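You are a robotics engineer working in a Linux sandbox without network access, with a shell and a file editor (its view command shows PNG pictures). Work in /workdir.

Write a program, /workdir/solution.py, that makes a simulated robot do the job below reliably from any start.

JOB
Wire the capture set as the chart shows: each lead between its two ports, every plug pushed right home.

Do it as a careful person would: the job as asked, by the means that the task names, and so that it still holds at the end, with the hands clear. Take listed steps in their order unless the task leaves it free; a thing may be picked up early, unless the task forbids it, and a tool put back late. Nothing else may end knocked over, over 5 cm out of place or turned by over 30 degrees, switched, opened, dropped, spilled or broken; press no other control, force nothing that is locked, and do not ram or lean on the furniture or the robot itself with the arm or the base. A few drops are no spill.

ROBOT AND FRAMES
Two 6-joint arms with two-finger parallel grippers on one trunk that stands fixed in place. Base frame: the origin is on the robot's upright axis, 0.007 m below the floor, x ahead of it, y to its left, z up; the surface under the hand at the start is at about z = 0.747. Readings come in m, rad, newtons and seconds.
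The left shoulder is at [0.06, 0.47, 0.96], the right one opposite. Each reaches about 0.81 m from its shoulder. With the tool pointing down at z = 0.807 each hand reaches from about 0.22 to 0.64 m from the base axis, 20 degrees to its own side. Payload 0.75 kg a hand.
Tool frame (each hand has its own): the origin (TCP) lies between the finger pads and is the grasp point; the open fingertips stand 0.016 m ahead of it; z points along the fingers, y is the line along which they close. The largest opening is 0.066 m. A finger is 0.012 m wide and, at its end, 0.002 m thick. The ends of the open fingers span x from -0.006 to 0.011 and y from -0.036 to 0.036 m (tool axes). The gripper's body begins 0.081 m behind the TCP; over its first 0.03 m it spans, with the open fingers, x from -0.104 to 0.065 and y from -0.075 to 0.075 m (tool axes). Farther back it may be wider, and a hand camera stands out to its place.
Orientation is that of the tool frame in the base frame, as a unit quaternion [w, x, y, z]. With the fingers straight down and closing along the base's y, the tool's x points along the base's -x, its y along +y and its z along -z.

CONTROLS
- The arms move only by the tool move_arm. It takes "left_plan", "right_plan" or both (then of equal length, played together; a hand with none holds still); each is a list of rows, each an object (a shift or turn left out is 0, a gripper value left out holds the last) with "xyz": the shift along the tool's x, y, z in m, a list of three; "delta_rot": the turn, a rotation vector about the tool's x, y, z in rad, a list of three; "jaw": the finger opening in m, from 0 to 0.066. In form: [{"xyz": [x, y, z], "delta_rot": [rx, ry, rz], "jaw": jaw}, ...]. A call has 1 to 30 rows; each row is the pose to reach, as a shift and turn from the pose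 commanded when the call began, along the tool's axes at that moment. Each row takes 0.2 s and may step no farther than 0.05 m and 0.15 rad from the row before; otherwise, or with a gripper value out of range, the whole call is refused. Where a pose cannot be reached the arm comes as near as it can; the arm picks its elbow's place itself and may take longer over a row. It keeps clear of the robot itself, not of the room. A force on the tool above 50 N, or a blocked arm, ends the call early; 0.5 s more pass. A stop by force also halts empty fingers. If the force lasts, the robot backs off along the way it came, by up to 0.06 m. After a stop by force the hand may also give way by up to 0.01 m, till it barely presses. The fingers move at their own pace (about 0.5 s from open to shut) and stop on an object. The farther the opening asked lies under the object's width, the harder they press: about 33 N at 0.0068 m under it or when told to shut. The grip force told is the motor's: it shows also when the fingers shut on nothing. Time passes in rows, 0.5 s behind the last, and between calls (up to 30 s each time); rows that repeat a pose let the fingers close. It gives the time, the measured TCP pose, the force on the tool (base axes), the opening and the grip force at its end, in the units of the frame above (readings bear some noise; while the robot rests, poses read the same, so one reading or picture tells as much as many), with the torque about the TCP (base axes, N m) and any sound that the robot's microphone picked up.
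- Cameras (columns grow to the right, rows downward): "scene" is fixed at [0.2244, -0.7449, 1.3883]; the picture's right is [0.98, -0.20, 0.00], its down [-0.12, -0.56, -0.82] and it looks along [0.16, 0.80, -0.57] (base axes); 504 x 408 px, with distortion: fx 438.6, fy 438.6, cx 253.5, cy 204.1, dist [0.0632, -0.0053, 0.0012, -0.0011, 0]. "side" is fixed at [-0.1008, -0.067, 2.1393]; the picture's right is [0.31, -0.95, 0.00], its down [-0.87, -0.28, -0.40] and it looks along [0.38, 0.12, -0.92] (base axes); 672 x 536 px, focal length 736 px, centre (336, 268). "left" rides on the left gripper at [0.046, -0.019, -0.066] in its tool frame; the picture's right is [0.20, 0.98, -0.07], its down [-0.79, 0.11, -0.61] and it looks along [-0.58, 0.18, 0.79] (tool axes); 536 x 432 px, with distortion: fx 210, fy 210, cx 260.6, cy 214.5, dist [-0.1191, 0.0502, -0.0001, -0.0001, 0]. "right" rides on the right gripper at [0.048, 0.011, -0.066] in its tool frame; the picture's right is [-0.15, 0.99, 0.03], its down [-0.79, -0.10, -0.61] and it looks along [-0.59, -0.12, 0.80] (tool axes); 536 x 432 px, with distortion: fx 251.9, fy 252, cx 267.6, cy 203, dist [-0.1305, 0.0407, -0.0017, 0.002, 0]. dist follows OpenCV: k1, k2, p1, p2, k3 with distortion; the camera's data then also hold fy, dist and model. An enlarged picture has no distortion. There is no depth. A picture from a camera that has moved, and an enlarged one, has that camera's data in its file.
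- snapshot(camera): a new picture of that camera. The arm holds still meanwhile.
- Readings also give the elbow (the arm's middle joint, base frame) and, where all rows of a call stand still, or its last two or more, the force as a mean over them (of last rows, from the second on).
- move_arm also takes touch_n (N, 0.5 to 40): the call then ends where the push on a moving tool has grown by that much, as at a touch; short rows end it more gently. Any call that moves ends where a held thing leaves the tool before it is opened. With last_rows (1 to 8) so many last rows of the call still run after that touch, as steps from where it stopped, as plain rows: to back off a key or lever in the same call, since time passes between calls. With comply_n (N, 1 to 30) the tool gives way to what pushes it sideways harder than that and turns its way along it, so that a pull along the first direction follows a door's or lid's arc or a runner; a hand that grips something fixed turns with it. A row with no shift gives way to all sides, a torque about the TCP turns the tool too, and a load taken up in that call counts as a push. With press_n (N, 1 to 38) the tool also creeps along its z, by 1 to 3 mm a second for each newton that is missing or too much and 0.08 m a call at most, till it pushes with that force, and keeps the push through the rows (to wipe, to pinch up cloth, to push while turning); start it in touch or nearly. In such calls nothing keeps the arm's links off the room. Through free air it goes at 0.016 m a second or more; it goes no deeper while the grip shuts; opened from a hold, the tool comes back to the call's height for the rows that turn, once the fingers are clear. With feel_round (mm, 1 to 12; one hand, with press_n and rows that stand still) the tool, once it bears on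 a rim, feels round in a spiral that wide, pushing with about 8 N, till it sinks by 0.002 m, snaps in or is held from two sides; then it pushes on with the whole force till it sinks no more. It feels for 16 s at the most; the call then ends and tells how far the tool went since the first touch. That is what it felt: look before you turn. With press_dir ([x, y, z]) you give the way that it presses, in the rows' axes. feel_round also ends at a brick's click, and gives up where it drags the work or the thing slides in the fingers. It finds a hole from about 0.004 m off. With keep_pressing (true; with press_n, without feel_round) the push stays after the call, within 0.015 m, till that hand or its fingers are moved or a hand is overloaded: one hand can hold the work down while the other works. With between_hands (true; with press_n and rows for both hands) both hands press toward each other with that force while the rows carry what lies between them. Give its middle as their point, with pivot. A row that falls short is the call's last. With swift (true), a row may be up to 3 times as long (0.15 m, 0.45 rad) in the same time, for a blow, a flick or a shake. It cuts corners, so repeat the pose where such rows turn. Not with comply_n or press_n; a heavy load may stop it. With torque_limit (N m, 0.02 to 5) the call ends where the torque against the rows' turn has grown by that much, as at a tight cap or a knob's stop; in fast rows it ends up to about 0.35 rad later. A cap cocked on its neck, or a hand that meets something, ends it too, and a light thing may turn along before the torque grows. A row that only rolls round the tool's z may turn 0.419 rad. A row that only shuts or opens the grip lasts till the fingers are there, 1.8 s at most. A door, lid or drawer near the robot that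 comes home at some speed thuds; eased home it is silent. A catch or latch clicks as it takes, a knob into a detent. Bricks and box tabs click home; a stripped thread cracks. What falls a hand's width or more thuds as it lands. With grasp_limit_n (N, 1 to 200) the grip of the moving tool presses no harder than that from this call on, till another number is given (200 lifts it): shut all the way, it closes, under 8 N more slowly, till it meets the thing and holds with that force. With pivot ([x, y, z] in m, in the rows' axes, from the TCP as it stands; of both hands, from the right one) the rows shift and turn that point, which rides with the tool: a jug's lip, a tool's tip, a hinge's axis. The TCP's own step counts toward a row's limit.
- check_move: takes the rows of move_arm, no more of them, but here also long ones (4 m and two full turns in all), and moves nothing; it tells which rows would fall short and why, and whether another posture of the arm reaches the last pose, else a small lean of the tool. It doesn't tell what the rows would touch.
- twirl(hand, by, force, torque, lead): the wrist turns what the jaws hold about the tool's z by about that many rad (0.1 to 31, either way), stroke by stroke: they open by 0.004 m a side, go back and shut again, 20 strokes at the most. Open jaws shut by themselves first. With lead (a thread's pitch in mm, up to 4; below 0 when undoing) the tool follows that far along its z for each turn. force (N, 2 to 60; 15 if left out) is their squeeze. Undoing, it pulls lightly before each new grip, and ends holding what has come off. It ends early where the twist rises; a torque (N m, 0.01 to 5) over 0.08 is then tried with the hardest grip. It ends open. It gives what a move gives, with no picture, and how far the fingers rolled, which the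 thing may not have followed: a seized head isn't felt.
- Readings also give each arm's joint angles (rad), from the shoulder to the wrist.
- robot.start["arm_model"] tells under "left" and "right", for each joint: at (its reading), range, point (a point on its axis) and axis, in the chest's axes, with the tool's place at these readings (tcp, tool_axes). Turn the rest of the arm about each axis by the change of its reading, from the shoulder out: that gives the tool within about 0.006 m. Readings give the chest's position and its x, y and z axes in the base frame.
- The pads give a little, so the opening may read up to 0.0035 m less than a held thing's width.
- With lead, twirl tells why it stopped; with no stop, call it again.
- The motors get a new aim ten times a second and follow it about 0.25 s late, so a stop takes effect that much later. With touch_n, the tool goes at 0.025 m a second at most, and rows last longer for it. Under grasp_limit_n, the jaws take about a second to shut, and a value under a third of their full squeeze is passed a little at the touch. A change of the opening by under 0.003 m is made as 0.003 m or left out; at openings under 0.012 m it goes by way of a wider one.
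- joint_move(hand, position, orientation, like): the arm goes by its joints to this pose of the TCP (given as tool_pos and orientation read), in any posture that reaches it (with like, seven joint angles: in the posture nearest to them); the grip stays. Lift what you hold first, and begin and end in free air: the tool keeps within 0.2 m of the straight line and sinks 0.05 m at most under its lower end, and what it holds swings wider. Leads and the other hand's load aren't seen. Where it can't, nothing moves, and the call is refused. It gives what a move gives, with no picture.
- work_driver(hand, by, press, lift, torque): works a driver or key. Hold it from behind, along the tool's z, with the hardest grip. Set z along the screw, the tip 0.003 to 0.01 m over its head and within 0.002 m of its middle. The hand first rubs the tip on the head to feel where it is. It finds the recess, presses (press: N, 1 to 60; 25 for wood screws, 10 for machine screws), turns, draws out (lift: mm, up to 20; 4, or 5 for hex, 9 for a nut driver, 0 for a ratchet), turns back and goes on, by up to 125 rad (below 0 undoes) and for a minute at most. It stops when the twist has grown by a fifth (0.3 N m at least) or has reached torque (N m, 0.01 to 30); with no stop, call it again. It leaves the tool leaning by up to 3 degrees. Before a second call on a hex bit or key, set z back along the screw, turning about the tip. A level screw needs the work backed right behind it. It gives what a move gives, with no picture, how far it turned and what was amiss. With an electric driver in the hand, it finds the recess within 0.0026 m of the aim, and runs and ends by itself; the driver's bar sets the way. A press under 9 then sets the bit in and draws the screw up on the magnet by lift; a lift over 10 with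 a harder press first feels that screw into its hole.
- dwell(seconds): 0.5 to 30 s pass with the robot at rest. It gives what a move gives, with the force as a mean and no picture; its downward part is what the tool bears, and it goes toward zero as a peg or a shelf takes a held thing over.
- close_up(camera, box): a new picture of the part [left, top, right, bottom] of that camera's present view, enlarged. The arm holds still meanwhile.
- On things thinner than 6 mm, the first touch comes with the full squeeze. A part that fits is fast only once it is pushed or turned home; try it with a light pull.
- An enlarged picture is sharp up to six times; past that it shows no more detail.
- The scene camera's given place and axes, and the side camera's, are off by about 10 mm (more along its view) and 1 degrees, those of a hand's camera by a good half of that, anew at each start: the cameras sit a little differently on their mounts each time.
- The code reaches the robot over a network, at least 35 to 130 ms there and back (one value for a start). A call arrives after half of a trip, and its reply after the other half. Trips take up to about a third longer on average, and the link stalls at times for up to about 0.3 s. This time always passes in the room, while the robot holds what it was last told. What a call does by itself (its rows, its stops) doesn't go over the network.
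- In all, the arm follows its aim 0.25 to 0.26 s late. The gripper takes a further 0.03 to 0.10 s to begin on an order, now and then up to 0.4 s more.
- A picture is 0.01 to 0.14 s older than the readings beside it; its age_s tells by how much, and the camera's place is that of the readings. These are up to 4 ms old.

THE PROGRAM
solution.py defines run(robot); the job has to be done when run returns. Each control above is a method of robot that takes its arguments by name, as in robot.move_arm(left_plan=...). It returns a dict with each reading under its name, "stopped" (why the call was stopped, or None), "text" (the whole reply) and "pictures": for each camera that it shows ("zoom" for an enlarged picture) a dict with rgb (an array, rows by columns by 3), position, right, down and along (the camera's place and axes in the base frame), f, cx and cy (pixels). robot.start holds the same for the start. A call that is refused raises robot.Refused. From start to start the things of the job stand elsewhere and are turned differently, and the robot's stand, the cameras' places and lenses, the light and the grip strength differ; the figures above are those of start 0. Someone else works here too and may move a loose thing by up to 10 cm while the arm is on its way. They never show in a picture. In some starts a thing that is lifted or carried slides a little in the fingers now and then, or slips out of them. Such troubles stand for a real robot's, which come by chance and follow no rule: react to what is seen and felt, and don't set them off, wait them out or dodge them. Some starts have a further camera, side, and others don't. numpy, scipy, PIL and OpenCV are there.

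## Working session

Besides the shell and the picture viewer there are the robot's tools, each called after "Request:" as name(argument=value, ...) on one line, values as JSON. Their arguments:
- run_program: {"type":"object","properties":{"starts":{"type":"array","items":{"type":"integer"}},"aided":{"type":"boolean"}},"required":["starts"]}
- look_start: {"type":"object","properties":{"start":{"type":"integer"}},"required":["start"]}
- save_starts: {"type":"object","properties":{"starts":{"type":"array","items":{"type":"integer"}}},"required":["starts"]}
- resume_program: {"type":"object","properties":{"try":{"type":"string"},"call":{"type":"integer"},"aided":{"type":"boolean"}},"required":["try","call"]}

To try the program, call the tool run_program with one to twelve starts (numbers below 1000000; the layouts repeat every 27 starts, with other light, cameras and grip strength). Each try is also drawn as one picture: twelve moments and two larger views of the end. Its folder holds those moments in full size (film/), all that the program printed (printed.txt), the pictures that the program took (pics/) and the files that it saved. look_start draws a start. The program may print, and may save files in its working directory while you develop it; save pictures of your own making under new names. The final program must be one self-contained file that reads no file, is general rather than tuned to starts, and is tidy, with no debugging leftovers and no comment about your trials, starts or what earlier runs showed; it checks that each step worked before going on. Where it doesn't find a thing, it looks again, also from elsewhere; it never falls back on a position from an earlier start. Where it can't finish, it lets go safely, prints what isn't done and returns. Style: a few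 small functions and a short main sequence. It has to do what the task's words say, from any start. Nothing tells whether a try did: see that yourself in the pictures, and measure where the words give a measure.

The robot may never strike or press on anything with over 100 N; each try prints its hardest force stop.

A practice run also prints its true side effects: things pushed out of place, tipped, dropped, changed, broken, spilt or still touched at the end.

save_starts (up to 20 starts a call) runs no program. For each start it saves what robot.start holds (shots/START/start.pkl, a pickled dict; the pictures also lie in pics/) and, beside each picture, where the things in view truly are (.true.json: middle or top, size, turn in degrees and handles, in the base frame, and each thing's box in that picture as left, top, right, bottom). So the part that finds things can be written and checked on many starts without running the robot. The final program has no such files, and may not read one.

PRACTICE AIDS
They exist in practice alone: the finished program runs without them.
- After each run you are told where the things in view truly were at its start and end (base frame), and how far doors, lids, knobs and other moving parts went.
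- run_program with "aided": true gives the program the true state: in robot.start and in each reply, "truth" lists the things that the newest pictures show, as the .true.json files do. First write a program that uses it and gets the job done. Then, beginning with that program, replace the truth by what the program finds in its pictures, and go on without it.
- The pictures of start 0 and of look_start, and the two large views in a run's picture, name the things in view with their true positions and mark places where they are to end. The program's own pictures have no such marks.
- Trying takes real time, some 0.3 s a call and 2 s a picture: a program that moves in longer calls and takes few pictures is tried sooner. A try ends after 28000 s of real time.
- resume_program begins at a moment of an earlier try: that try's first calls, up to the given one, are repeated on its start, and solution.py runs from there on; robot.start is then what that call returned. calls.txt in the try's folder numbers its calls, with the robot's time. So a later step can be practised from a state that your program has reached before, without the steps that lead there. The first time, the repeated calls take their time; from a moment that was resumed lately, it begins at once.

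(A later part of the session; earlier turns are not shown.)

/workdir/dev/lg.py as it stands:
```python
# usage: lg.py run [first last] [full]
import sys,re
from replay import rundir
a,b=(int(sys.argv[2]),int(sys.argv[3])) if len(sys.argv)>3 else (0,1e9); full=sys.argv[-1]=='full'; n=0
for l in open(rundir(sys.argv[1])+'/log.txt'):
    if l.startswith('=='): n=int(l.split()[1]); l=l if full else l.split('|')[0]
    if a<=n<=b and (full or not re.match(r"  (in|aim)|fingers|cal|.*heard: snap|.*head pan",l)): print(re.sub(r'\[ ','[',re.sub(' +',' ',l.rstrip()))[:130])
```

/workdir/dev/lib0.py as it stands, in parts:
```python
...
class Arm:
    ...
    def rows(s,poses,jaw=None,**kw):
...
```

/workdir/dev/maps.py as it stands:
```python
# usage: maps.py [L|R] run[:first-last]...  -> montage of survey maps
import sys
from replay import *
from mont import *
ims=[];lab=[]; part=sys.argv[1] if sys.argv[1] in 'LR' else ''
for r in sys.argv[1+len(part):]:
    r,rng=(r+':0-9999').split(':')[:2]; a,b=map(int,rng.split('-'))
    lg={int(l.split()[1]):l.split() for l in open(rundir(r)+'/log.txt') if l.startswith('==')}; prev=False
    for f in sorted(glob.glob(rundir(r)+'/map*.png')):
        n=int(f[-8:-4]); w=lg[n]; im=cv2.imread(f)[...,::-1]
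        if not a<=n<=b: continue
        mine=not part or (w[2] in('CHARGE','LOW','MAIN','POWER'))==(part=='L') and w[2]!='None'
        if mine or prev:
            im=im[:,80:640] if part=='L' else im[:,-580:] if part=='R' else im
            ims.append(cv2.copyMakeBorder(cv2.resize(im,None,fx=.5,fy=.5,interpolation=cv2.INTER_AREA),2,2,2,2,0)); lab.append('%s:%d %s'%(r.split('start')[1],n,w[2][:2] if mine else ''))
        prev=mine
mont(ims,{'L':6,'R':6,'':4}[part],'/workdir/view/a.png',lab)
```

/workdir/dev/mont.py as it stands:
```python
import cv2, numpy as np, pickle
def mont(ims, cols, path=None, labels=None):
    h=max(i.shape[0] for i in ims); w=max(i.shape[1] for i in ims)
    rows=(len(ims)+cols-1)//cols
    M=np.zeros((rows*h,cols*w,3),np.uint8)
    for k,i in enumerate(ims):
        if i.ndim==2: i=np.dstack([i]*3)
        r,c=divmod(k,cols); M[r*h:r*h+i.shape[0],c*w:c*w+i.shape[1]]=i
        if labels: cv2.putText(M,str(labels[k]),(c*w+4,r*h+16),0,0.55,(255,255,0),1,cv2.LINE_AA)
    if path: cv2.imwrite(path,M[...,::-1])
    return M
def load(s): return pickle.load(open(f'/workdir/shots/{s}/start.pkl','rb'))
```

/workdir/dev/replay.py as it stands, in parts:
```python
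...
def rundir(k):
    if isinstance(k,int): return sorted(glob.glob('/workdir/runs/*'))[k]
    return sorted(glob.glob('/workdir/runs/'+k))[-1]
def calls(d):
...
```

Request:
run_program(starts=[43,45,46,47,48,50,51,52,39,40], aided=true)

```text
start 43: the program ran to its end; ended at 859 s after 437 calls; force stops 0; side effects: none; picture: runs/027_start43/film.png
truly, at the start (base frame, m): black lead middle [0.239, 0.396, 0.746]; black plug middle [0.341, 0.439, 0.749], turned -97.0 degrees; black plug middle [0.328, 0.33, 0.749], turned -97.0 degrees; white lead middle [0.25, 0.19, 0.746]; white plug middle [0.326, 0.272, 0.748], turned -75.0 degrees; white plug middle [0.359, 0.157, 0.748], turned -75.0 degrees; orange lead middle [0.292, -0.015, 0.746]; orange plug middle [0.395, 0.101, 0.748], turned -87.0 degrees; orange plug middle [0.405, -0.119, 0.748], turned -87.0 degrees; blue lead middle [0.309, -0.237, 0.746]; blue plug middle [0.405, -0.173, 0.75], turned -88.0 degrees; blue plug middle [0.41, -0.293, 0.75], turned -88.0 degrees; tea tray leaflet middle [0.696, -0.124, 0.869], turned 92.0 degrees
truly, at the end (base frame, m): black lead middle [0.366, 0.196, 0.76]; black plug middle [0.459, 0.247, 0.775], turned -88.0 degrees; black plug middle [0.463, 0.15, 0.775], turned -87.0 degrees; white lead middle [0.361, 0.374, 0.759]; white plug middle [0.455, 0.437, 0.774], turned -88.0 degrees; white plug middle [0.456, 0.317, 0.775], turned -88.0 degrees; orange lead middle [0.384, -0.113, 0.76]; orange plug middle [0.467, 0.046, 0.775], turned -88.0 degrees; orange plug middle [0.481, -0.267, 0.774], turned -88.0 degrees; blue lead middle [0.378, -0.085, 0.758]; blue plug middle [0.471, -0.005, 0.775], turned -88.0 degrees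; blue plug middle [0.476, -0.151, 0.775], turned -87.0 degrees
All leads are plugged in.

start 45: the program ran to its end; ended at 929 s after 481 calls; force stops 2, the hardest at 50 N; side effects: none; picture: runs/027_start45/film.png
truly, at the start (base frame, m): black lead middle [0.245, 0.38, 0.743]; black plug middle [0.349, 0.416, 0.747], turned -101.0 degrees; black plug middle [0.328, 0.308, 0.747], turned -101.0 degrees; white lead middle [0.268, 0.124, 0.744]; white plug middle [0.333, 0.215, 0.745], turned -71.0 degrees; white plug middle [0.381, 0.102, 0.746], turned -68.0 degrees; orange lead middle [0.254, 0.09, 0.743]; orange plug middle [0.393, 0.156, 0.746], turned -112.0 degrees; orange plug middle [0.319, -0.051, 0.745], turned -112.0 degrees; blue lead middle [0.267, -0.162, 0.743]; blue plug middle [0.373, -0.116, 0.747], turned -98.0 degrees; blue plug middle [0.356, -0.235, 0.747], turned -98.0 degrees; tea tray leaflet middle [0.679, -0.18, 0.881], turned 91.0 degrees; wiring chart middle [0.664, 0.315, 0.91], turned -89.0 degrees
truly, at the end (base frame, m): black lead middle [0.355, 0.145, 0.758]; black plug middle [0.45, 0.196, 0.774], turned -88.0 degrees; black plug middle [0.45, 0.099, 0.773], turned -88.0 degrees; white lead middle [0.353, 0.325, 0.756]; white plug middle [0.447, 0.387, 0.771], turned -90.0 degrees; white plug middle [0.448, 0.266, 0.773], turned -89.0 degrees; orange lead middle [0.367, -0.161, 0.759]; orange plug middle [0.453, -0.005, 0.773], turned -88.0 degrees; orange plug middle [0.46, -0.319, 0.771], turned -88.0 degrees; blue lead middle [0.362, -0.131, 0.755]; blue plug middle [0.456, -0.056, 0.773], turned -89.0 degrees; blue plug middle [0.459, -0.201, 0.773], turned -89.0 degrees
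All leads are plugged in.

start 46: the program ran to its end; ended at 813 s after 406 calls; force stops 0; side effects: none; picture: runs/027_start46/film.png
truly, at the start (base frame, m): black lead middle [0.309, 0.407, 0.742]; black plug middle [0.419, 0.404, 0.746], turned -122.0 degrees; black plug middle [0.361, 0.31, 0.746], turned -122.0 degrees; white lead middle [0.332, 0.178, 0.742]; white plug middle [0.413, 0.256, 0.744], turned -80.0 degrees; white plug middle [0.44, 0.126, 0.745], turned -85.0 degrees; orange lead middle [0.341, 0.143, 0.743]; orange plug middle [0.49, 0.185, 0.745], turned -119.0 degrees; orange plug middle [0.381, -0.005, 0.744], turned -120.0 degrees; blue lead middle [0.286, -0.305, 0.741]; blue plug middle [0.339, -0.202, 0.746], turned -58.0 degrees; blue plug middle [0.402, -0.304, 0.746], turned -58.0 degrees
truly, at the end (base frame, m): black lead middle [0.414, 0.184, 0.756]; black plug middle [0.506, 0.227, 0.772], turned -89.0 degrees; black plug middle [0.51, 0.129, 0.772], turned -88.0 degrees; white lead middle [0.43, 0.314, 0.762]; white plug middle [0.504, 0.415, 0.77], turned -85.0 degrees; white plug middle [0.504, 0.296, 0.772], turned -88.0 degrees; orange lead middle [0.43, -0.134, 0.758]; orange plug middle [0.513, 0.025, 0.772], turned -88.0 degrees; orange plug middle [0.527, -0.287, 0.77], turned -91.0 degrees; blue lead middle [0.425, -0.103, 0.754]; blue plug middle [0.518, -0.026, 0.772], turned -88.0 degrees; blue plug middle [0.523, -0.171, 0.772], turned -88.0 degrees
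All leads are plugged in.

start 47: the program ran to its end; ended at 968 s after 500 calls; force stops 0; side effects: none; picture: runs/027_start47/film.png
truly, at the start (base frame, m): black lead middle [0.258, 0.437, 0.744]; black plug middle [0.36, 0.479, 0.748], turned -98.0 degrees; black plug middle [0.345, 0.369, 0.748], turned -98.0 degrees; white lead middle [0.241, 0.228, 0.743]; white plug middle [0.333, 0.292, 0.746], turned -88.0 degrees; white plug middle [0.34, 0.172, 0.747], turned -88.0 degrees; orange lead middle [0.349, 0.049, 0.744]; orange plug middle [0.442, 0.178, 0.747], turned -83.0 degrees; orange plug middle [0.468, -0.041, 0.746], turned -83.0 degrees; blue lead middle [0.347, -0.257, 0.744]; blue plug middle [0.379, -0.146, 0.748], turned -47.0 degrees; blue plug middle [0.461, -0.233, 0.748], turned -47.0 degrees; wiring chart middle [0.677, 0.428, 0.901], turned -83.0 degrees; tea tray leaflet middle [0.731, -0.062, 0.882], turned 96.0 degrees
truly, at the end (base frame, m): black lead middle [0.38, 0.231, 0.758]; black plug middle [0.468, 0.291, 0.774], turned -83.0 degrees; black plug middle [0.479, 0.195, 0.773], turned -84.0 degrees; white lead middle [0.362, 0.409, 0.761]; white plug middle [0.452, 0.48, 0.771], turned -84.0 degrees; white plug middle [0.461, 0.36, 0.774], turned -84.0 degrees; orange lead middle [0.419, -0.076, 0.757]; orange plug middle [0.49, 0.091, 0.773], turned -84.0 degrees; orange plug middle [0.528, -0.221, 0.771], turned -84.0 degrees; blue lead middle [0.411, -0.043, 0.757]; blue plug middle [0.499, 0.04, 0.773], turned -84.0 degrees; blue plug middle [0.513, -0.104, 0.774], turned -84.0 degrees
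All leads are plugged in.

start 48: the program ran to its end; ended at 913 s after 452 calls; force stops 0; side effects: none; picture: runs/027_start48/film.png
truly, at the start (base frame, m): black lead middle [0.298, 0.334, 0.742]; black plug middle [0.371, 0.416, 0.746], turned -72.0 degrees; black plug middle [0.406, 0.311, 0.746], turned -72.0 degrees; white lead middle [0.279, 0.139, 0.743]; white plug middle [0.377, 0.195, 0.744], turned -92.0 degrees; white plug middle [0.373, 0.075, 0.745], turned -92.0 degrees; orange lead middle [0.245, 0.009, 0.742]; orange plug middle [0.36, 0.114, 0.745], turned -93.0 degrees; orange plug middle [0.348, -0.106, 0.744], turned -93.0 degrees; blue lead middle [0.303, -0.279, 0.742]; blue plug middle [0.417, -0.263, 0.746], turned -113.0 degrees; blue plug middle [0.37, -0.373, 0.746], turned -113.0 degrees; wiring chart middle [0.663, 0.29, 0.898], turned -91.0 degrees; tea tray leaflet middle [0.664, -0.205, 0.877], turned 89.0 degrees
truly, at the end (base frame, m): black lead middle [0.352, 0.137, 0.755]; black plug middle [0.446, 0.178, 0.772], turned -90.0 degrees; black plug middle [0.445, 0.081, 0.771], turned -90.0 degrees; white lead middle [0.352, 0.294, 0.756]; white plug middle [0.447, 0.364, 0.77], turned -77.0 degrees; white plug middle [0.447, 0.247, 0.772], turned -90.0 degrees; orange lead middle [0.352, -0.176, 0.755]; orange plug middle [0.443, -0.023, 0.771], turned -90.0 degrees; orange plug middle [0.441, -0.337, 0.77], turned -91.0 degrees; blue lead middle [0.349, -0.154, 0.754]; blue plug middle [0.445, -0.076, 0.772], turned -90.0 degrees; blue plug middle [0.444, -0.22, 0.771], turned -90.0 degrees
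All leads are plugged in.

start 50: the program ran to its end; ended at 797 s after 410 calls; force stops 0; side effects: none; picture: runs/027_start50/film.png
truly, at the start (base frame, m): black lead middle [0.285, 0.268, 0.739]; black plug middle [0.345, 0.361, 0.746], turned -63.0 degrees; black plug middle [0.395, 0.263, 0.746], turned -63.0 degrees; white lead middle [0.405, 0.202, 0.742]; white plug middle [0.51, 0.253, 0.744], turned -100.0 degrees; white plug middle [0.49, 0.135, 0.745], turned -100.0 degrees; orange lead middle [0.383, -0.03, 0.742]; orange plug middle [0.489, 0.084, 0.745], turned -89.0 degrees; orange plug middle [0.493, -0.136, 0.744], turned -89.0 degrees; blue lead middle [0.304, -0.235, 0.742]; blue plug middle [0.42, -0.237, 0.746], turned -122.0 degrees; blue plug middle [0.356, -0.339, 0.746], turned -122.0 degrees; tea tray leaflet middle [0.733, -0.216, 0.871], turned 86.0 degrees
truly, at the end (base frame, m): black lead middle [0.437, 0.134, 0.756]; black plug middle [0.534, 0.178, 0.772], turned -94.0 degrees; black plug middle [0.529, 0.081, 0.772], turned -94.0 degrees; white lead middle [0.451, 0.302, 0.756]; white plug middle [0.549, 0.367, 0.77], turned -94.0 degrees; white plug middle [0.539, 0.247, 0.772], turned -94.0 degrees; orange lead middle [0.422, -0.174, 0.757]; orange plug middle [0.521, -0.024, 0.772], turned -92.0 degrees; orange plug middle [0.504, -0.336, 0.771], turned -94.0 degrees; blue lead middle [0.422, -0.142, 0.755]; blue plug middle [0.522, -0.075, 0.772], turned -93.0 degrees; blue plug middle [0.513, -0.22, 0.772], turned -94.0 degrees
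All leads are plugged in.

start 51: the program ran to its end; ended at 922 s after 454 calls; force stops 0; side effects: none; picture: runs/027_start51/film.png
truly, at the start (base frame, m): black lead middle [0.317, 0.362, 0.736]; black plug middle [0.441, 0.351, 0.739], turned -117.0 degrees; black plug middle [0.337, 0.25, 0.739], turned -141.0 degrees; white lead middle [0.327, 0.206, 0.735]; white plug middle [0.378, 0.316, 0.737], turned -52.0 degrees; white plug middle [0.442, 0.189, 0.738], turned -66.0 degrees; orange lead middle [0.361, -0.027, 0.735]; orange plug middle [0.456, 0.096, 0.738], turned -83.0 degrees; orange plug middle [0.481, -0.123, 0.737], turned -83.0 degrees; blue lead middle [0.427, -0.262, 0.735]; blue plug middle [0.522, -0.196, 0.739], turned -86.0 degrees; blue plug middle [0.529, -0.316, 0.739], turned -86.0 degrees
truly, at the end (base frame, m): black lead middle [0.423, 0.216, 0.748]; black plug middle [0.513, 0.265, 0.765], turned -86.0 degrees; black plug middle [0.52, 0.168, 0.765], turned -85.0 degrees; white lead middle [0.407, 0.385, 0.748]; white plug middle [0.498, 0.453, 0.764], turned -82.0 degrees; white plug middle [0.506, 0.334, 0.765], turned -85.0 degrees; orange lead middle [0.451, -0.101, 0.752]; orange plug middle [0.527, 0.064, 0.765], turned -85.0 degrees; orange plug middle [0.551, -0.249, 0.764], turned -86.0 degrees; blue lead middle [0.444, -0.069, 0.747]; blue plug middle [0.534, 0.012, 0.765], turned -85.0 degrees; blue plug middle [0.545, -0.132, 0.765], turned -86.0 degrees
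All leads are plugged in.

start 52: the program ran to its end; ended at 906 s after 458 calls; force stops 0; side effects: none; picture: runs/027_start52/film.png
truly, at the start (base frame, m): black lead middle [0.248, 0.374, 0.742]; black plug middle [0.355, 0.401, 0.747], turned -105.0 degrees; black plug middle [0.326, 0.296, 0.747], turned -105.0 degrees; white lead middle [0.289, 0.169, 0.743]; white plug middle [0.367, 0.25, 0.745], turned -76.0 degrees; white plug middle [0.397, 0.134, 0.746], turned -76.0 degrees; orange lead middle [0.34, -0.032, 0.743]; orange plug middle [0.459, 0.067, 0.746], turned -95.0 degrees; orange plug middle [0.437, -0.152, 0.745], turned -95.0 degrees; blue lead middle [0.395, -0.228, 0.744]; blue plug middle [0.507, -0.197, 0.747], turned -106.0 degrees; blue plug middle [0.474, -0.313, 0.747], turned -106.0 degrees; wiring chart middle [0.709, 0.408, 0.899], turned -85.0 degrees
truly, at the end (base frame, m): black lead middle [0.414, 0.189, 0.757]; black plug middle [0.504, 0.24, 0.773], turned -85.0 degrees; black plug middle [0.511, 0.144, 0.773], turned -86.0 degrees; white lead middle [0.428, 0.322, 0.766]; white plug middle [0.491, 0.43, 0.772], turned -84.0 degrees; white plug middle [0.498, 0.31, 0.773], turned -85.0 degrees; orange lead middle [0.443, -0.125, 0.759]; orange plug middle [0.519, 0.039, 0.772], turned -81.0 degrees; orange plug middle [0.548, -0.272, 0.772], turned -85.0 degrees; blue lead middle [0.438, -0.093, 0.755]; blue plug middle [0.527, -0.012, 0.773], turned -84.0 degrees; blue plug middle [0.539, -0.156, 0.773], turned -86.0 degrees
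All leads are plugged in.

start 39: the program ran to its end; ended at 833 s after 422 calls; force stops 0; side effects: none; picture: runs/027_start39/film.png
truly, at the start (base frame, m): black lead middle [0.437, 0.321, 0.738]; black plug middle [0.539, 0.364, 0.742], turned -98.0 degrees; black plug middle [0.525, 0.254, 0.742], turned -97.0 degrees; white lead middle [0.326, 0.128, 0.739]; white plug middle [0.423, 0.178, 0.741], turned -96.0 degrees; white plug middle [0.421, 0.067, 0.741], turned -91.0 degrees; orange lead middle [0.391, 0.118, 0.738]; orange plug middle [0.536, 0.175, 0.741], turned -113.0 degrees; orange plug middle [0.446, -0.026, 0.74], turned -115.0 degrees; blue lead middle [0.309, -0.212, 0.738]; blue plug middle [0.417, -0.171, 0.742], turned -101.0 degrees; blue plug middle [0.395, -0.289, 0.742], turned -100.0 degrees; wiring chart middle [0.794, 0.344, 0.893], turned -95.0 degrees
truly, at the end (base frame, m): black lead middle [0.472, 0.221, 0.752]; black plug middle [0.568, 0.25, 0.768], turned -95.0 degrees; black plug middle [0.559, 0.153, 0.768], turned -96.0 degrees; white lead middle [0.497, 0.349, 0.756]; white plug middle [0.589, 0.436, 0.766], turned -89.0 degrees; white plug middle [0.573, 0.318, 0.767], turned -92.0 degrees; orange lead middle [0.45, -0.095, 0.751]; orange plug middle [0.55, 0.049, 0.768], turned -95.0 degrees; orange plug middle [0.525, -0.264, 0.766], turned -95.0 degrees; blue lead middle [0.446, -0.07, 0.75]; blue plug middle [0.548, -0.003, 0.768], turned -94.0 degrees; blue plug middle [0.535, -0.147, 0.768], turned -95.0 degrees
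All leads are plugged in.

start 40: the program ran to its end; ended at 931 s after 471 calls; force stops 0; side effects: none; picture: runs/027_start40/film.png
truly, at the start (base frame, m): black lead middle [0.29, 0.444, 0.738]; black plug middle [0.369, 0.522, 0.742], turned -75.0 degrees; black plug middle [0.397, 0.416, 0.742], turned -75.0 degrees; white lead middle [0.293, 0.22, 0.738]; white plug middle [0.381, 0.29, 0.74], turned -83.0 degrees; white plug middle [0.396, 0.171, 0.741], turned -83.0 degrees; orange lead middle [0.266, 0.015, 0.738]; orange plug middle [0.39, 0.108, 0.741], turned -99.0 degrees; orange plug middle [0.356, -0.109, 0.74], turned -99.0 degrees; blue lead middle [0.258, -0.18, 0.738]; blue plug middle [0.374, -0.18, 0.742], turned -121.0 degrees; blue plug middle [0.312, -0.282, 0.742], turned -121.0 degrees; wiring chart middle [0.661, 0.382, 0.894], turned -91.0 degrees; tea tray leaflet middle [0.663, -0.113, 0.87], turned 89.0 degrees
truly, at the end (base frame, m): black lead middle [0.349, 0.221, 0.751]; black plug middle [0.444, 0.269, 0.768], turned -91.0 degrees; black plug middle [0.443, 0.172, 0.767], turned -91.0 degrees; white lead middle [0.352, 0.401, 0.751]; white plug middle [0.448, 0.459, 0.766], turned -90.0 degrees; white plug middle [0.444, 0.339, 0.767], turned -91.0 degrees; orange lead middle [0.353, -0.091, 0.754]; orange plug middle [0.441, 0.068, 0.768], turned -88.0 degrees; orange plug middle [0.441, -0.245, 0.766], turned -91.0 degrees; blue lead middle [0.348, -0.057, 0.75]; blue plug middle [0.444, 0.016, 0.768], turned -90.0 degrees; blue plug middle [0.443, -0.129, 0.768], turned -91.0 degrees
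All leads are plugged in.
```

```bash
cd /workdir/dev; cp -r parts parts_v7; python3 sm.py 027; cat hm.py
```

```text
# 027_start39
CH+9 TR+12 LO+12 PO+12 MA+12 
  275 LINK R 15 [416 -172] -10 STAGE[19 190] lay
LI+12 DA+15 SY+12 
  396 None
# 027_start40
  103 CHARGE L 15 [386 293] 7 lay
CH+9 TR+6 LO+9 
  223 POWER L 5 [287 389] 0 DRAW[-33 -46] lay
  241 POWER L 15 [294 364] 28 DRAW[-31 -122] lay
PO+9 MA+9 LI+12 DA+9 
  396 SYNC R 10 [297 -102] 0 DRAW[-15 -94] lay
SY+6 
  445 None
# 027_start43
CH+9 TR+9 LO+9 
  208 POWER L 15 [301 332] 0 DRAW[-11 -125] lay
PO+9 
  260 MAIN L 15 [298 326] 76 DRAW[11 -128] lay
MA+9 LI+12 DA+9 SY+9 
  411 None
# 027_start45
CH+9 TR+9 
  171 LOW L 20 [339 77] -90 [198] ['stopped in row 6 (left hand): the force on the tool passed its -21@4.3t-28 lay
LO+12 
  250 POWER L 10 [282 324] -6 DRAW[-17 -111] [256] ['stopped in row 1 (left hand): the force on the tool passed its TROUBLE the left arm stopped in row 1 (left hand): the force on the to
  266 POWER L 10 [284 324] -6 DRAW[-19 -121] lay
PO+15 MA+12 LI+12 DA+12 SY+6 
  455 None
# 027_start46
TR+12 CH+6 LO+9 
  200 POWER L 10 [328 331] -30 DRAW[-22 -59] lay
PO+12 MA+9 LI+9 DA+9 SY+6 
  380 None
# 027_start47
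  95 CHARGE L 20 [336 289] 2 lay
CH+9 TR+15 LO+12 
  222 POWER L 10 [306 372] -5 DRAW[-16 -125] lay
PO+15 
  276 MAIN L 15 [308 363] 80 DRAW[42 -120] lay
MA+12 
  328 LINK R 15 [373 -152 ] 43 STAGE[58 181] lay
LI+15 DA+12 
  421 SYNC R 20 [466 -46] 24 lay
SY+9 
  474 None
# 027_start48
CH+3 TR+6 LO+6 
  206 POWER L 15 [377 301] 18 DRAW[-41 -34] lay
  224 POWER L 15 [289 264] -1 DRAW[-25 -126] lay
PO+6 
  277 MAIN L 15 [276 252] 73 DRAW[78 -95] lay
MA+6 LI+6 DA+9 SY+6 
  426 None
# 027_start50
CH+12 TR+12 
  167 LOW L 20 [493 144] -49 -12@-9.1t0 +12@-0.3
PO+12 MA+12 LI+12 DA+12 SY+6 
  384 None
# 027_start51
CH+9 TR+12 LO+9 
  201 POWER L 10 [348 347] -21 DRAW[-31 -123 ] lay
PO+15 
  255 MAIN L 15 [364 324] 43 DRAW[72 -103 ] lay
MA+12 LI+15 DA+12 
  381 SYNC R 15 [405 -137] 11 DRAW[-54 -57] lay
SY+9 
  428 None
# 027_start52
CH+9 TR+15 LO+9 PO+12 
  240 MAIN L 15 [333 342] 86 DRAW[17 -128] lay
MA+12 LI+15 DA+12 
  363 SYNC R 15 [382 -152] -9 DRAW[-19 65] lay
  381 SYNC R 15 [365 -105] -13 DRAW[-19 107] lay
SY+12 
  432 None
import sys,re,glob,collections
for d in sorted(glob.glob('/workdir/runs/'+sys.argv[1]+'_*')):
    h=collections.defaultdict(list)
    for l in open(d+'/log.txt'):
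        m=re.match(r' home\? (\w+) \d+ (\S+) \[ *(\S+)',l)
        if m and float(m[2])>.3: h[m[1]].append('%s(%.1f)'%(m[3],float(m[2])) if float(m[2])<.75 else m[3])
    print(d.split('start')[1],' '.join(k[:2]+':'+'/'.join(v) for k,v in sorted(h.items())))
```

```bash
cd /workdir/dev; cat > yaw.py <<'E'
# history of a seated plug's truth: yaw.py run colour y
import sys
from replay import *
start,L=calls(rundir(sys.argv[1])); last=None
for n,(name,kw,r) in enumerate(L,1):
    for t in r.get('truth') or []:
        if t['name']==sys.argv[2]+' plug' and abs(t['centre'][1]-float(sys.argv[3]))<0.015 and t['centre'][2]>0.755:
            now=np.r_[np.array(t['centre'])*1000,t['yaw'],t['tilt']]
            if last is None or np.abs(now-last).max()>1.5: print(n,now,end='; '); last=now
print()
E
python3 yaw.py 027_start48 white 0.364; python3 yaw.py 027_start39 white 0.436;  python3 yaw.py 027_start46 white 0.415; grep 'home? CHARGE' ../runs/027_start48/log.txt; python3 lg.py 027_start48 0 140 full | head -30
```

```text
122 [407. 368. 792. -91.  90.]; 123 [422. 368. 771. -91.  90.]; 124 [439. 368. 771. -91.  90.]; 125 [424. 368. 772. -91.  90.]; 126 [442. 367. 771. -91.  90.]; 127 [426. 369. 771. -91.  90.]; 128 [445. 368. 771. -91.  90.]; 129 [448. 368. 771. -90.  90.]; 131 [448. 366. 771. -86.  91.]; 153 [448. 363. 771. -74.  90.]; 192 [447. 363. 771. -76.  91.]; 
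114 [547. 442. 787. -95.  90.]; 115 [563. 442. 767. -95.  91.]; 116 [580. 439. 766. -95.  90.]; 117 [562. 442. 765. -95.  90.]; 118 [580. 440. 766. -95.  90.]; 119 [562. 441. 766. -95.  90.]; 120 [581. 439. 766. -95.  90.]; 121 [564. 441. 766. -95.  90.]; 122 [584. 439. 766. -95.  90.]; 124 [586. 439. 766. -95.  90.]; 125 [589. 439. 766. -95.  90.]; 149 [589. 437. 766. -89.  90.]; 188 [589. 437. 765. -91.  92.]; 250 [589. 438. 765. -93.  92.]; 254 [589. 437. 765. -89.  91.]; 
148 [461. 416. 789. -89.  90.]; 149 [479. 417. 770. -89.  90.]; 150 [496. 417. 769. -89.  90.]; 151 [482. 415. 771. -89.  90.]; 152 [497. 416. 771. -89.  87.]; 153 [483. 416. 771. -88.  88.]; 154 [500. 416. 771. -89.  86.]; 155 [502. 416. 771. -89.  86.]; 156 [504. 416. 771. -89.  87.]; 178 [504. 416. 770. -88.  89.]; 182 [504. 416. 769. -88.  91.]; 266 [504. 416. 769. -86.  91.]; 
 home? CHARGE 135 0.87 [-0.5 -2.1] T[-0.4  1.9  0.1] a5 t1
 home? CHARGE 428 0.5 [ 0.7 -3.5] T[-2.5  1.3 -0.9] a14 t2
0
fingers [-2.4 -5.4 -7. ] 0.77
fingers [-0.6 1.9 3.3] 0.84
cal C-0.017 {(0.013, 0.009, 0.042)} sd 0.33
== 109 CHARGE left 20 [381. 194.1] -2 c0.00 | CH 0.96/0.0 LO 0.91/22.0 MA 0.95/24.0 PO 0.93/3.0 TR 0.90/2.5<whi136 SY 0.87/7.0 LI 
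 hover 112 0.93 [-3.5 -1. ] T[2.2 1.8 0.3] a2 t0
 grip -1.4 [0.6 0. 1.1] T[2.1 1.4 0.3] a1 t0
 held T[2.3 1.5 0.4] a0 t0
 aim [-1.8 0.2 -0.1]
 aim [1.4 -0.5 0.1]
 in (3,) [-5.5 0.1 -0.2] F[-10 2 4] T[1.6 1.8 0.4] a-0 t0
 [129] ['heard: snap']
 in (6,) [-2.7 -0. 0. ] F[-9 3 1] T[1.8 1.9 0.1] a1 t0
 end (3,) True [-2.7 -0. 0. ] F[-9 3 1] T[1.8 1.9 0.1] a1 t0
 home? CHARGE 135 0.87 [-0.5 -2.1] T[-0.4 1.9 0.1] a5 t1
== 140 TRACK left 20 [361. 113.7] -4 c0.00 | LO 0.92/2.0 MA 0.95/24.0<whi284 PO 0.93/3.0<whi107 TR 0.78/1.0<whi25 SY 0.87/7.0 LI 0
 hover 143 0.8 [-1. -0.3] T[2. 0.5 0.9] a-0 t0
 grip -1.2 [3.6 0. 0.4] T[3. 0.9 0.9] a-0 t0
 held T[2.9 1.7 0.3] a0 t0
 aim [0.8 -0.5 -0.6]
 aim [-0.1 -0.3 -0.2]
 in (3,) [-8.9 0.3 0.2] F[-9 13 1] T[2.6 1.1 0.6] a-0 t0
 in (6,) [-5.9 -0.2 -0. ] F[-10 13 2] T[2.5 1.5 0.9] a-0 t0
 [161] ['heard: snap']
 in (9,) [-1.2 0.1 0.1] F[-5 0 2] T[2.8 1.3 -0.1] a0 t0
 end (6,) True [-1.2 0.1 0.1] F[-5 0 2] T[2.8 1.3 -0.1] a0 t0
 home? TRACK 167 0.94 [-0.1 0.6] T[1.7 0.8 -0.1] a-0 t0
```

```bash
cd /workdir/dev; python3 lg.py 027_start45 171 171 full; python3 lg.py 027_start45 250 250 full; cat > cl.py <<'E'
# calls: cl.py run first last
import sys,re
from replay import *
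np.set_printoptions(precision=1,suppress=True,linewidth=200)
start,L=calls(rundir(sys.argv[1]))
for n,(name,kw,r) in enumerate(L,1):
    if int(sys.argv[2])<=n<=int(sys.argv[3]) and name=='move_arm':
        h='right' if 'right_plan' in kw else 'left'; rows=kw[h+'_plan']
        print(n,h[0],len(rows),rows[0].get('jaw'),kw.get('grasp_limit_n'),np.array(r[h+'_tool_pos'])*1000,np.array(r[h+'_force']),r[h+'_width'],r[h+'_gripper_force'],(r['stopped'] or '')[:200])
E
python3 cl.py 027_start45 250 260
```

```text
== 171 LOW left 20 [339. 77.4] -90 c0.00 | LO 0.93/2.0 MA 0.97/24.0 PO 0.98/3.0 SY 0.87/7.0 LI 0.94/5.0 DA 0.95/6.0
 hover 174 0.9 [8.5 -3.6] T[-5.2 3.6 5.3] a0 t-1
 grip -1.2 [2.1 0. 2.6] T[-4.3 3.5 5.3] a-1 t-7
 held T[-1.8 -2.6 6.2] a-1 t-6
 aim [0.3 -1.1 1.1]
 aim [-0.2 0. -0.3]
 in (3,) [-5.7 0.3 -0.9] F[-6 4 1] T[-1.1 -2. 6.4] a-1 t-7
 in (6,) [-2.1 -2.2 1.3] F[-9 3 2] T[-1.7 -2.7 7.2] a-0 t-6
 in (9,) [-1.9 -1.9 -1.8] F[-12 0 3] T[-2. -3. 7.] a-0 t-7
 in (12,) [-1.6 -1.8 -1.4] F[-21 4 3] T[-2.3 -3.1 7.6] a-0 t-7
 in (15,) [-1.3 -1.6 -1.1] F[-24 1 2] T[-1.6 -2.5 7.3] a-2 t-8
 in (18,) [4.5 -3.4 2.4] F[-19 -1 0] T[-5.3 -2.7 11.2] a-1 t-27
 in (21,) [4.6 2.9 -5. ] F[-23 1 11] T[-5.5 -2.6 10.9] a-1 t-28
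 [198] ['stopped in row 6 (left hand): the force on the tool passed its limit at 50 N (the readings are from after the stop); the 
 in (21,) [4.3 2.3 -4.7] F[-6 2 6] T[-5.2 -2.1 10.6] a-1 t-28
 end (21,) False [4.3 2.3 -4.7] F[-6 2 6] T[-5.2 -2.1 10.6] a-1 t-28
 lay down [373.4 266. ]
== 250 POWER left 10 [282.5 324.5] -6 DRAW[-17.7 -111.5] c0.00 | MA 0.97/24.0 PO 0.86/3.0<whi20 SY 0.87/7.0 LI 0.95/5.0 DA 0.95/6.
 hover 253 0.76 [0. -1.9] T[43. -0.3 6.9] a1 t0
 [256] ['stopped in row 1 (left hand): the force on the tool passed its limit at 50 N (the readings are from after the stop); the 
 TROUBLE the left arm stopped in row 1 (left hand): the force on the tool passed its limit at 50 N (the readings are from after th
POWER needs another try: the left arm stopped in row 1 (left hand): the force on the tool passed its limit at 50 N (the readings a
251 l 14 0.017499999999999998 None [285.4 319.2 809.2] [ 0.8 -1.9  3.5] 0.017 0.1 
252 l 7 None None [286.  319.7 789.1] [ 1.8 -1.3  4.3] 0.017 0.1 
254 l 8 None None [286.4 316.6 774.9] [-2.6  2.5  3.1] 0.017 0.0 
255 l 10 None None [285.  317.8 759.2] [-5.3  4.2 30.5] 0.0168 0.0 
256 l 5 0.0 3 [285.2 316.7 759.4] [-4.9  0.4 12.1] 0.0043 0.1 stopped in row 1 (left hand): the force on the tool passed its limit at 50 N (the readings are from after the stop); the commanded pose is now the measured one
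257 l 5 None None [286.5 316.3 759.9] [ 1.3 -1.  -1.5] 0.0055 0.1 
258 l 5 None None [288.3 314.5 765.7] [-1.6  1.7 -5. ] 0.0055 0.0 
259 l 5 0.032 200 [289.  314.9 765.8] [-0.4  2.2 -2.9] 0.0325 0.0 
260 l 10 None None [291.7 314.5 820.2] [-0.3  0.1 -4.7] 0.0325 0.0 
```

```bash
cd /workdir/dev; for a in "027_start40 103" "027_start47 95" "027_start47 421" "026_start42 372" "023_start10 356"; do set -- $a; python3 lg.py $1 $2 $2 full | cut -c1-90; done; python3 cl.py 026_start42 383 392; python3 maps.py R 026_start42:370-400
```

```text
== 103 CHARGE left 15 [386.8 293.3] 7 c0.00 | CH 0.96/0.0 LO 0.93/22.0 MA 0.91/24.0 PO 0.9
 hover 106 0.93 [-3.6 -0.4] T[0.4 -2.2 -1.9] a1 t0
 grip -1.3 [5.1 0. 1.8] T[2. -2.2 -2. ] a0 t0
 lay down [384.7 371.7]
== 95 CHARGE left 20 [336.3 289.1] 2 c0.00 | CH 0.98/0.0 LO 0.98/22.0 MA 0.94/24.0 PO 0.97
 hover 98 0.93 [-2.4 -1.8] T[2.1 4.8 -2.1] a1 t0
 grip -1.1 [1.9 0. 0.2] T[4.1 4.5 -1.1] a1 t1
 lay down [410.3 359.4]
== 421 SYNC right 20 [466. -46.6] 24 c0.00 | SY 0.89/7.0<blu108
 hover 424 0.93 [-1.7 0.9] T[7.7 3.9 -2.1] a2 t0
 grip -1.4 [2.9 0. 1.3] T[8. 3.5 -2.1] a1 t0
 lay down [456.8 -228.9]
== 372 SYNC right 20 [347.9 -81.6] 1 c0.00 | SY 0.85/7.0<blu19
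 hover 375 0.89 [-0.9 -0.1] T[4.7 -4.2 0.3] a0 t0
 grip -1.4 [-1.2 0. 0.4] T[5.7 -4.2 0.3] a-0 t0
 held T[5. -3.5 0.2] a0 t2
 aim [-5. 25.9 3.9]
 TROUBLE the lead holds the plug back 387
SYNC needs another try: the lead holds the plug back.
== 356 SYNC right 20 [435.7 -86.2] -2 c0.01 | SY 0.82/7.0
 hover 359 0.91 [-0.7 -1.2] T[-4.1 -1. 0.4] a-0 t0
 grip -1.2 [-0.3 0. 0.5] T[-3. -0.9 0.4] a-1 t0
 held T[-4.8 -1.4 1.9] a-1 t1
 aim [-7.7 27. 1. ]
 TROUBLE the lead holds the plug back 371
SYNC needs another try: the lead holds the plug back.
383 r 7 None None [342.6 -76.5 773.4] [-0.3 -1.  -4.7] 0.0116 32.7 
384 r 9 None None [345.9 -76.5 814.7] [ 0.2 -0.2 -4.6] 0.0116 32.8 
385 r 18 None None [ 433.5 -227.1  822.7] [ 9.4 29.7 -6.3] 0.0117 32.8 
386 r 10 None None [ 449.7 -229.5  799.2] [-2.8 16.4  1.3] 0.0117 32.8 
387 r 13 None None [ 464.1 -230.1  795.7] [-5.2 17.1  1.3] 0.0117 33.0 
388 r 7 None None [ 434.4 -222.3  799.1] [ 7.4 14.2 -2.5] 0.0117 32.6 
389 r 8 None None [ 432.5 -219.8  772.8] [ 5.2 12.7  4.1] 0.0117 32.9 
390 r 5 0.032 200 [ 432.6 -232.8  765.6] [2.2 0.9 2.2] 0.0318 0.2 
391 r 10 None None [ 432.7 -240.7  812.3] [-0.9  0.1 -4.9] 0.032 0.9 
392 r 15 0.066 None [ 296.5 -184.8 1144.9] [-3.2 -6.  -5.4] 0.066 0.1 
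```

View /workdir/view/a.png

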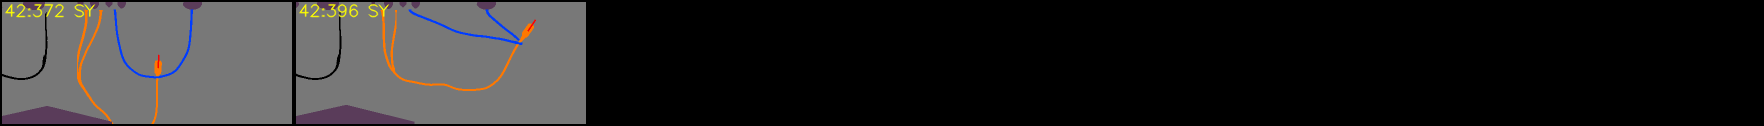

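```bash
cd /workdir/dev; python3 maps.py R 023_start10:350-380 027_start47:421-421; cat an19.py; cd ../runs; grep -h '^== [0-9]* [A-Z][A-Z]* ' 02[367]_*/log.txt | grep -v 'DRAW\|STAGE' | awk '{p=substr($3,1,2); for(i=8;i<NF;i++) if($i==p && $(i+1)~/</) printf "%s%s ", p, substr($(i+1),index($(i+1),"<"))}' | tr ' ' '\n' | sort | tr '\n' ' '
```

```text
from cal import *
import time,sys,re
def survey_at(run,n,empty=None):
    B,view,L,lg=session(run)
    if empty is None:
        l=next(l for l in open(rundir(run)+'/log.txt') if l.startswith('== %d '%n))
        empty=[p for p in ORDER if p[:2]+' ' in l.split('|')[1]]
    S=Survey(B,empty)
    for k in range(n-3,n+1): S.add(view(k))
    return S
def picture(S,m):
    im=np.full(S.nearest.shape+(3,),120,np.uint8)
    for c,v in (('black',0),('white',255),('orange',(255,120,0)),('blue',(0,60,255))): im[S.leads[c]>0]=v
    px=lambda p:tuple(map(int,place(inv(S.origin),np.array(p))[1::-1]/CELL))
    for p in S.plugs.values(): cv2.line(im,px(p.pose[:3,3]),px(place(p.pose,(0.025,0,0))),(255,0,0) if m and p is m.plug else (0,255,0),2)
    if m and m.spot is not None: cv2.arrowedLine(im,px(m.plug.pose[:3,3]),px(m.spot[:3,3]),(255,0,255),2)
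    return cv2.resize(im[::-1,::-1].copy(),None,fx=.5,fy=.5,interpolation=cv2.INTER_AREA)
if __name__=='__main__':
  from mont import mont
  ims=[]
  for a in sys.argv[2:]:
    s,n=map(int,a.split(':')); run='%s_start%d'%(sys.argv[1],s)
    t=time.time(); S=survey_at(run,n); t1=time.time(); m=choose_move(S,{p:[] for p in ORDER}); t2=time.time()
    print(a,m and (m.port,m.arm.name),'%.1f %.1f'%(t1-t,t2-t1),' '.join('%s%.1f L%d%s'%(p[:2],awkwardness(S,p),len(S.course(p)),''.join('<%s%d'%(c[:3],k) for c,k in S.crossings(p).items())) for p in S.empty))
    ims.append(cv2.copyMakeBorder(picture(S,m),2,2,2,2,0))
  mont(ims,4,'/workdir/view/a.png',sys.argv[2:])
CH<bla271 CH<ora164 CH<ora229 DA<ora116 DA<ora129 DA<ora130 DA<ora50 LI<ora161 LI<ora330 LI<ora79 LO<bla95 MA<whi35 MA<whi37 MA<whi43 MA<whi61 MA<whi69 PO<whi268 PO<whi34 SY<blu108 SY<blu131 SY<blu19 SY<blu30 SY<blu31 SY<blu312 SY<blu32 SY<blu34 SY<blu40 SY<blu40 SY<blu50 SY<blu62 SY<blu89 TR<blu404 TR<whi120 TR<whi25 TR<whi26 TR<whi52 
```

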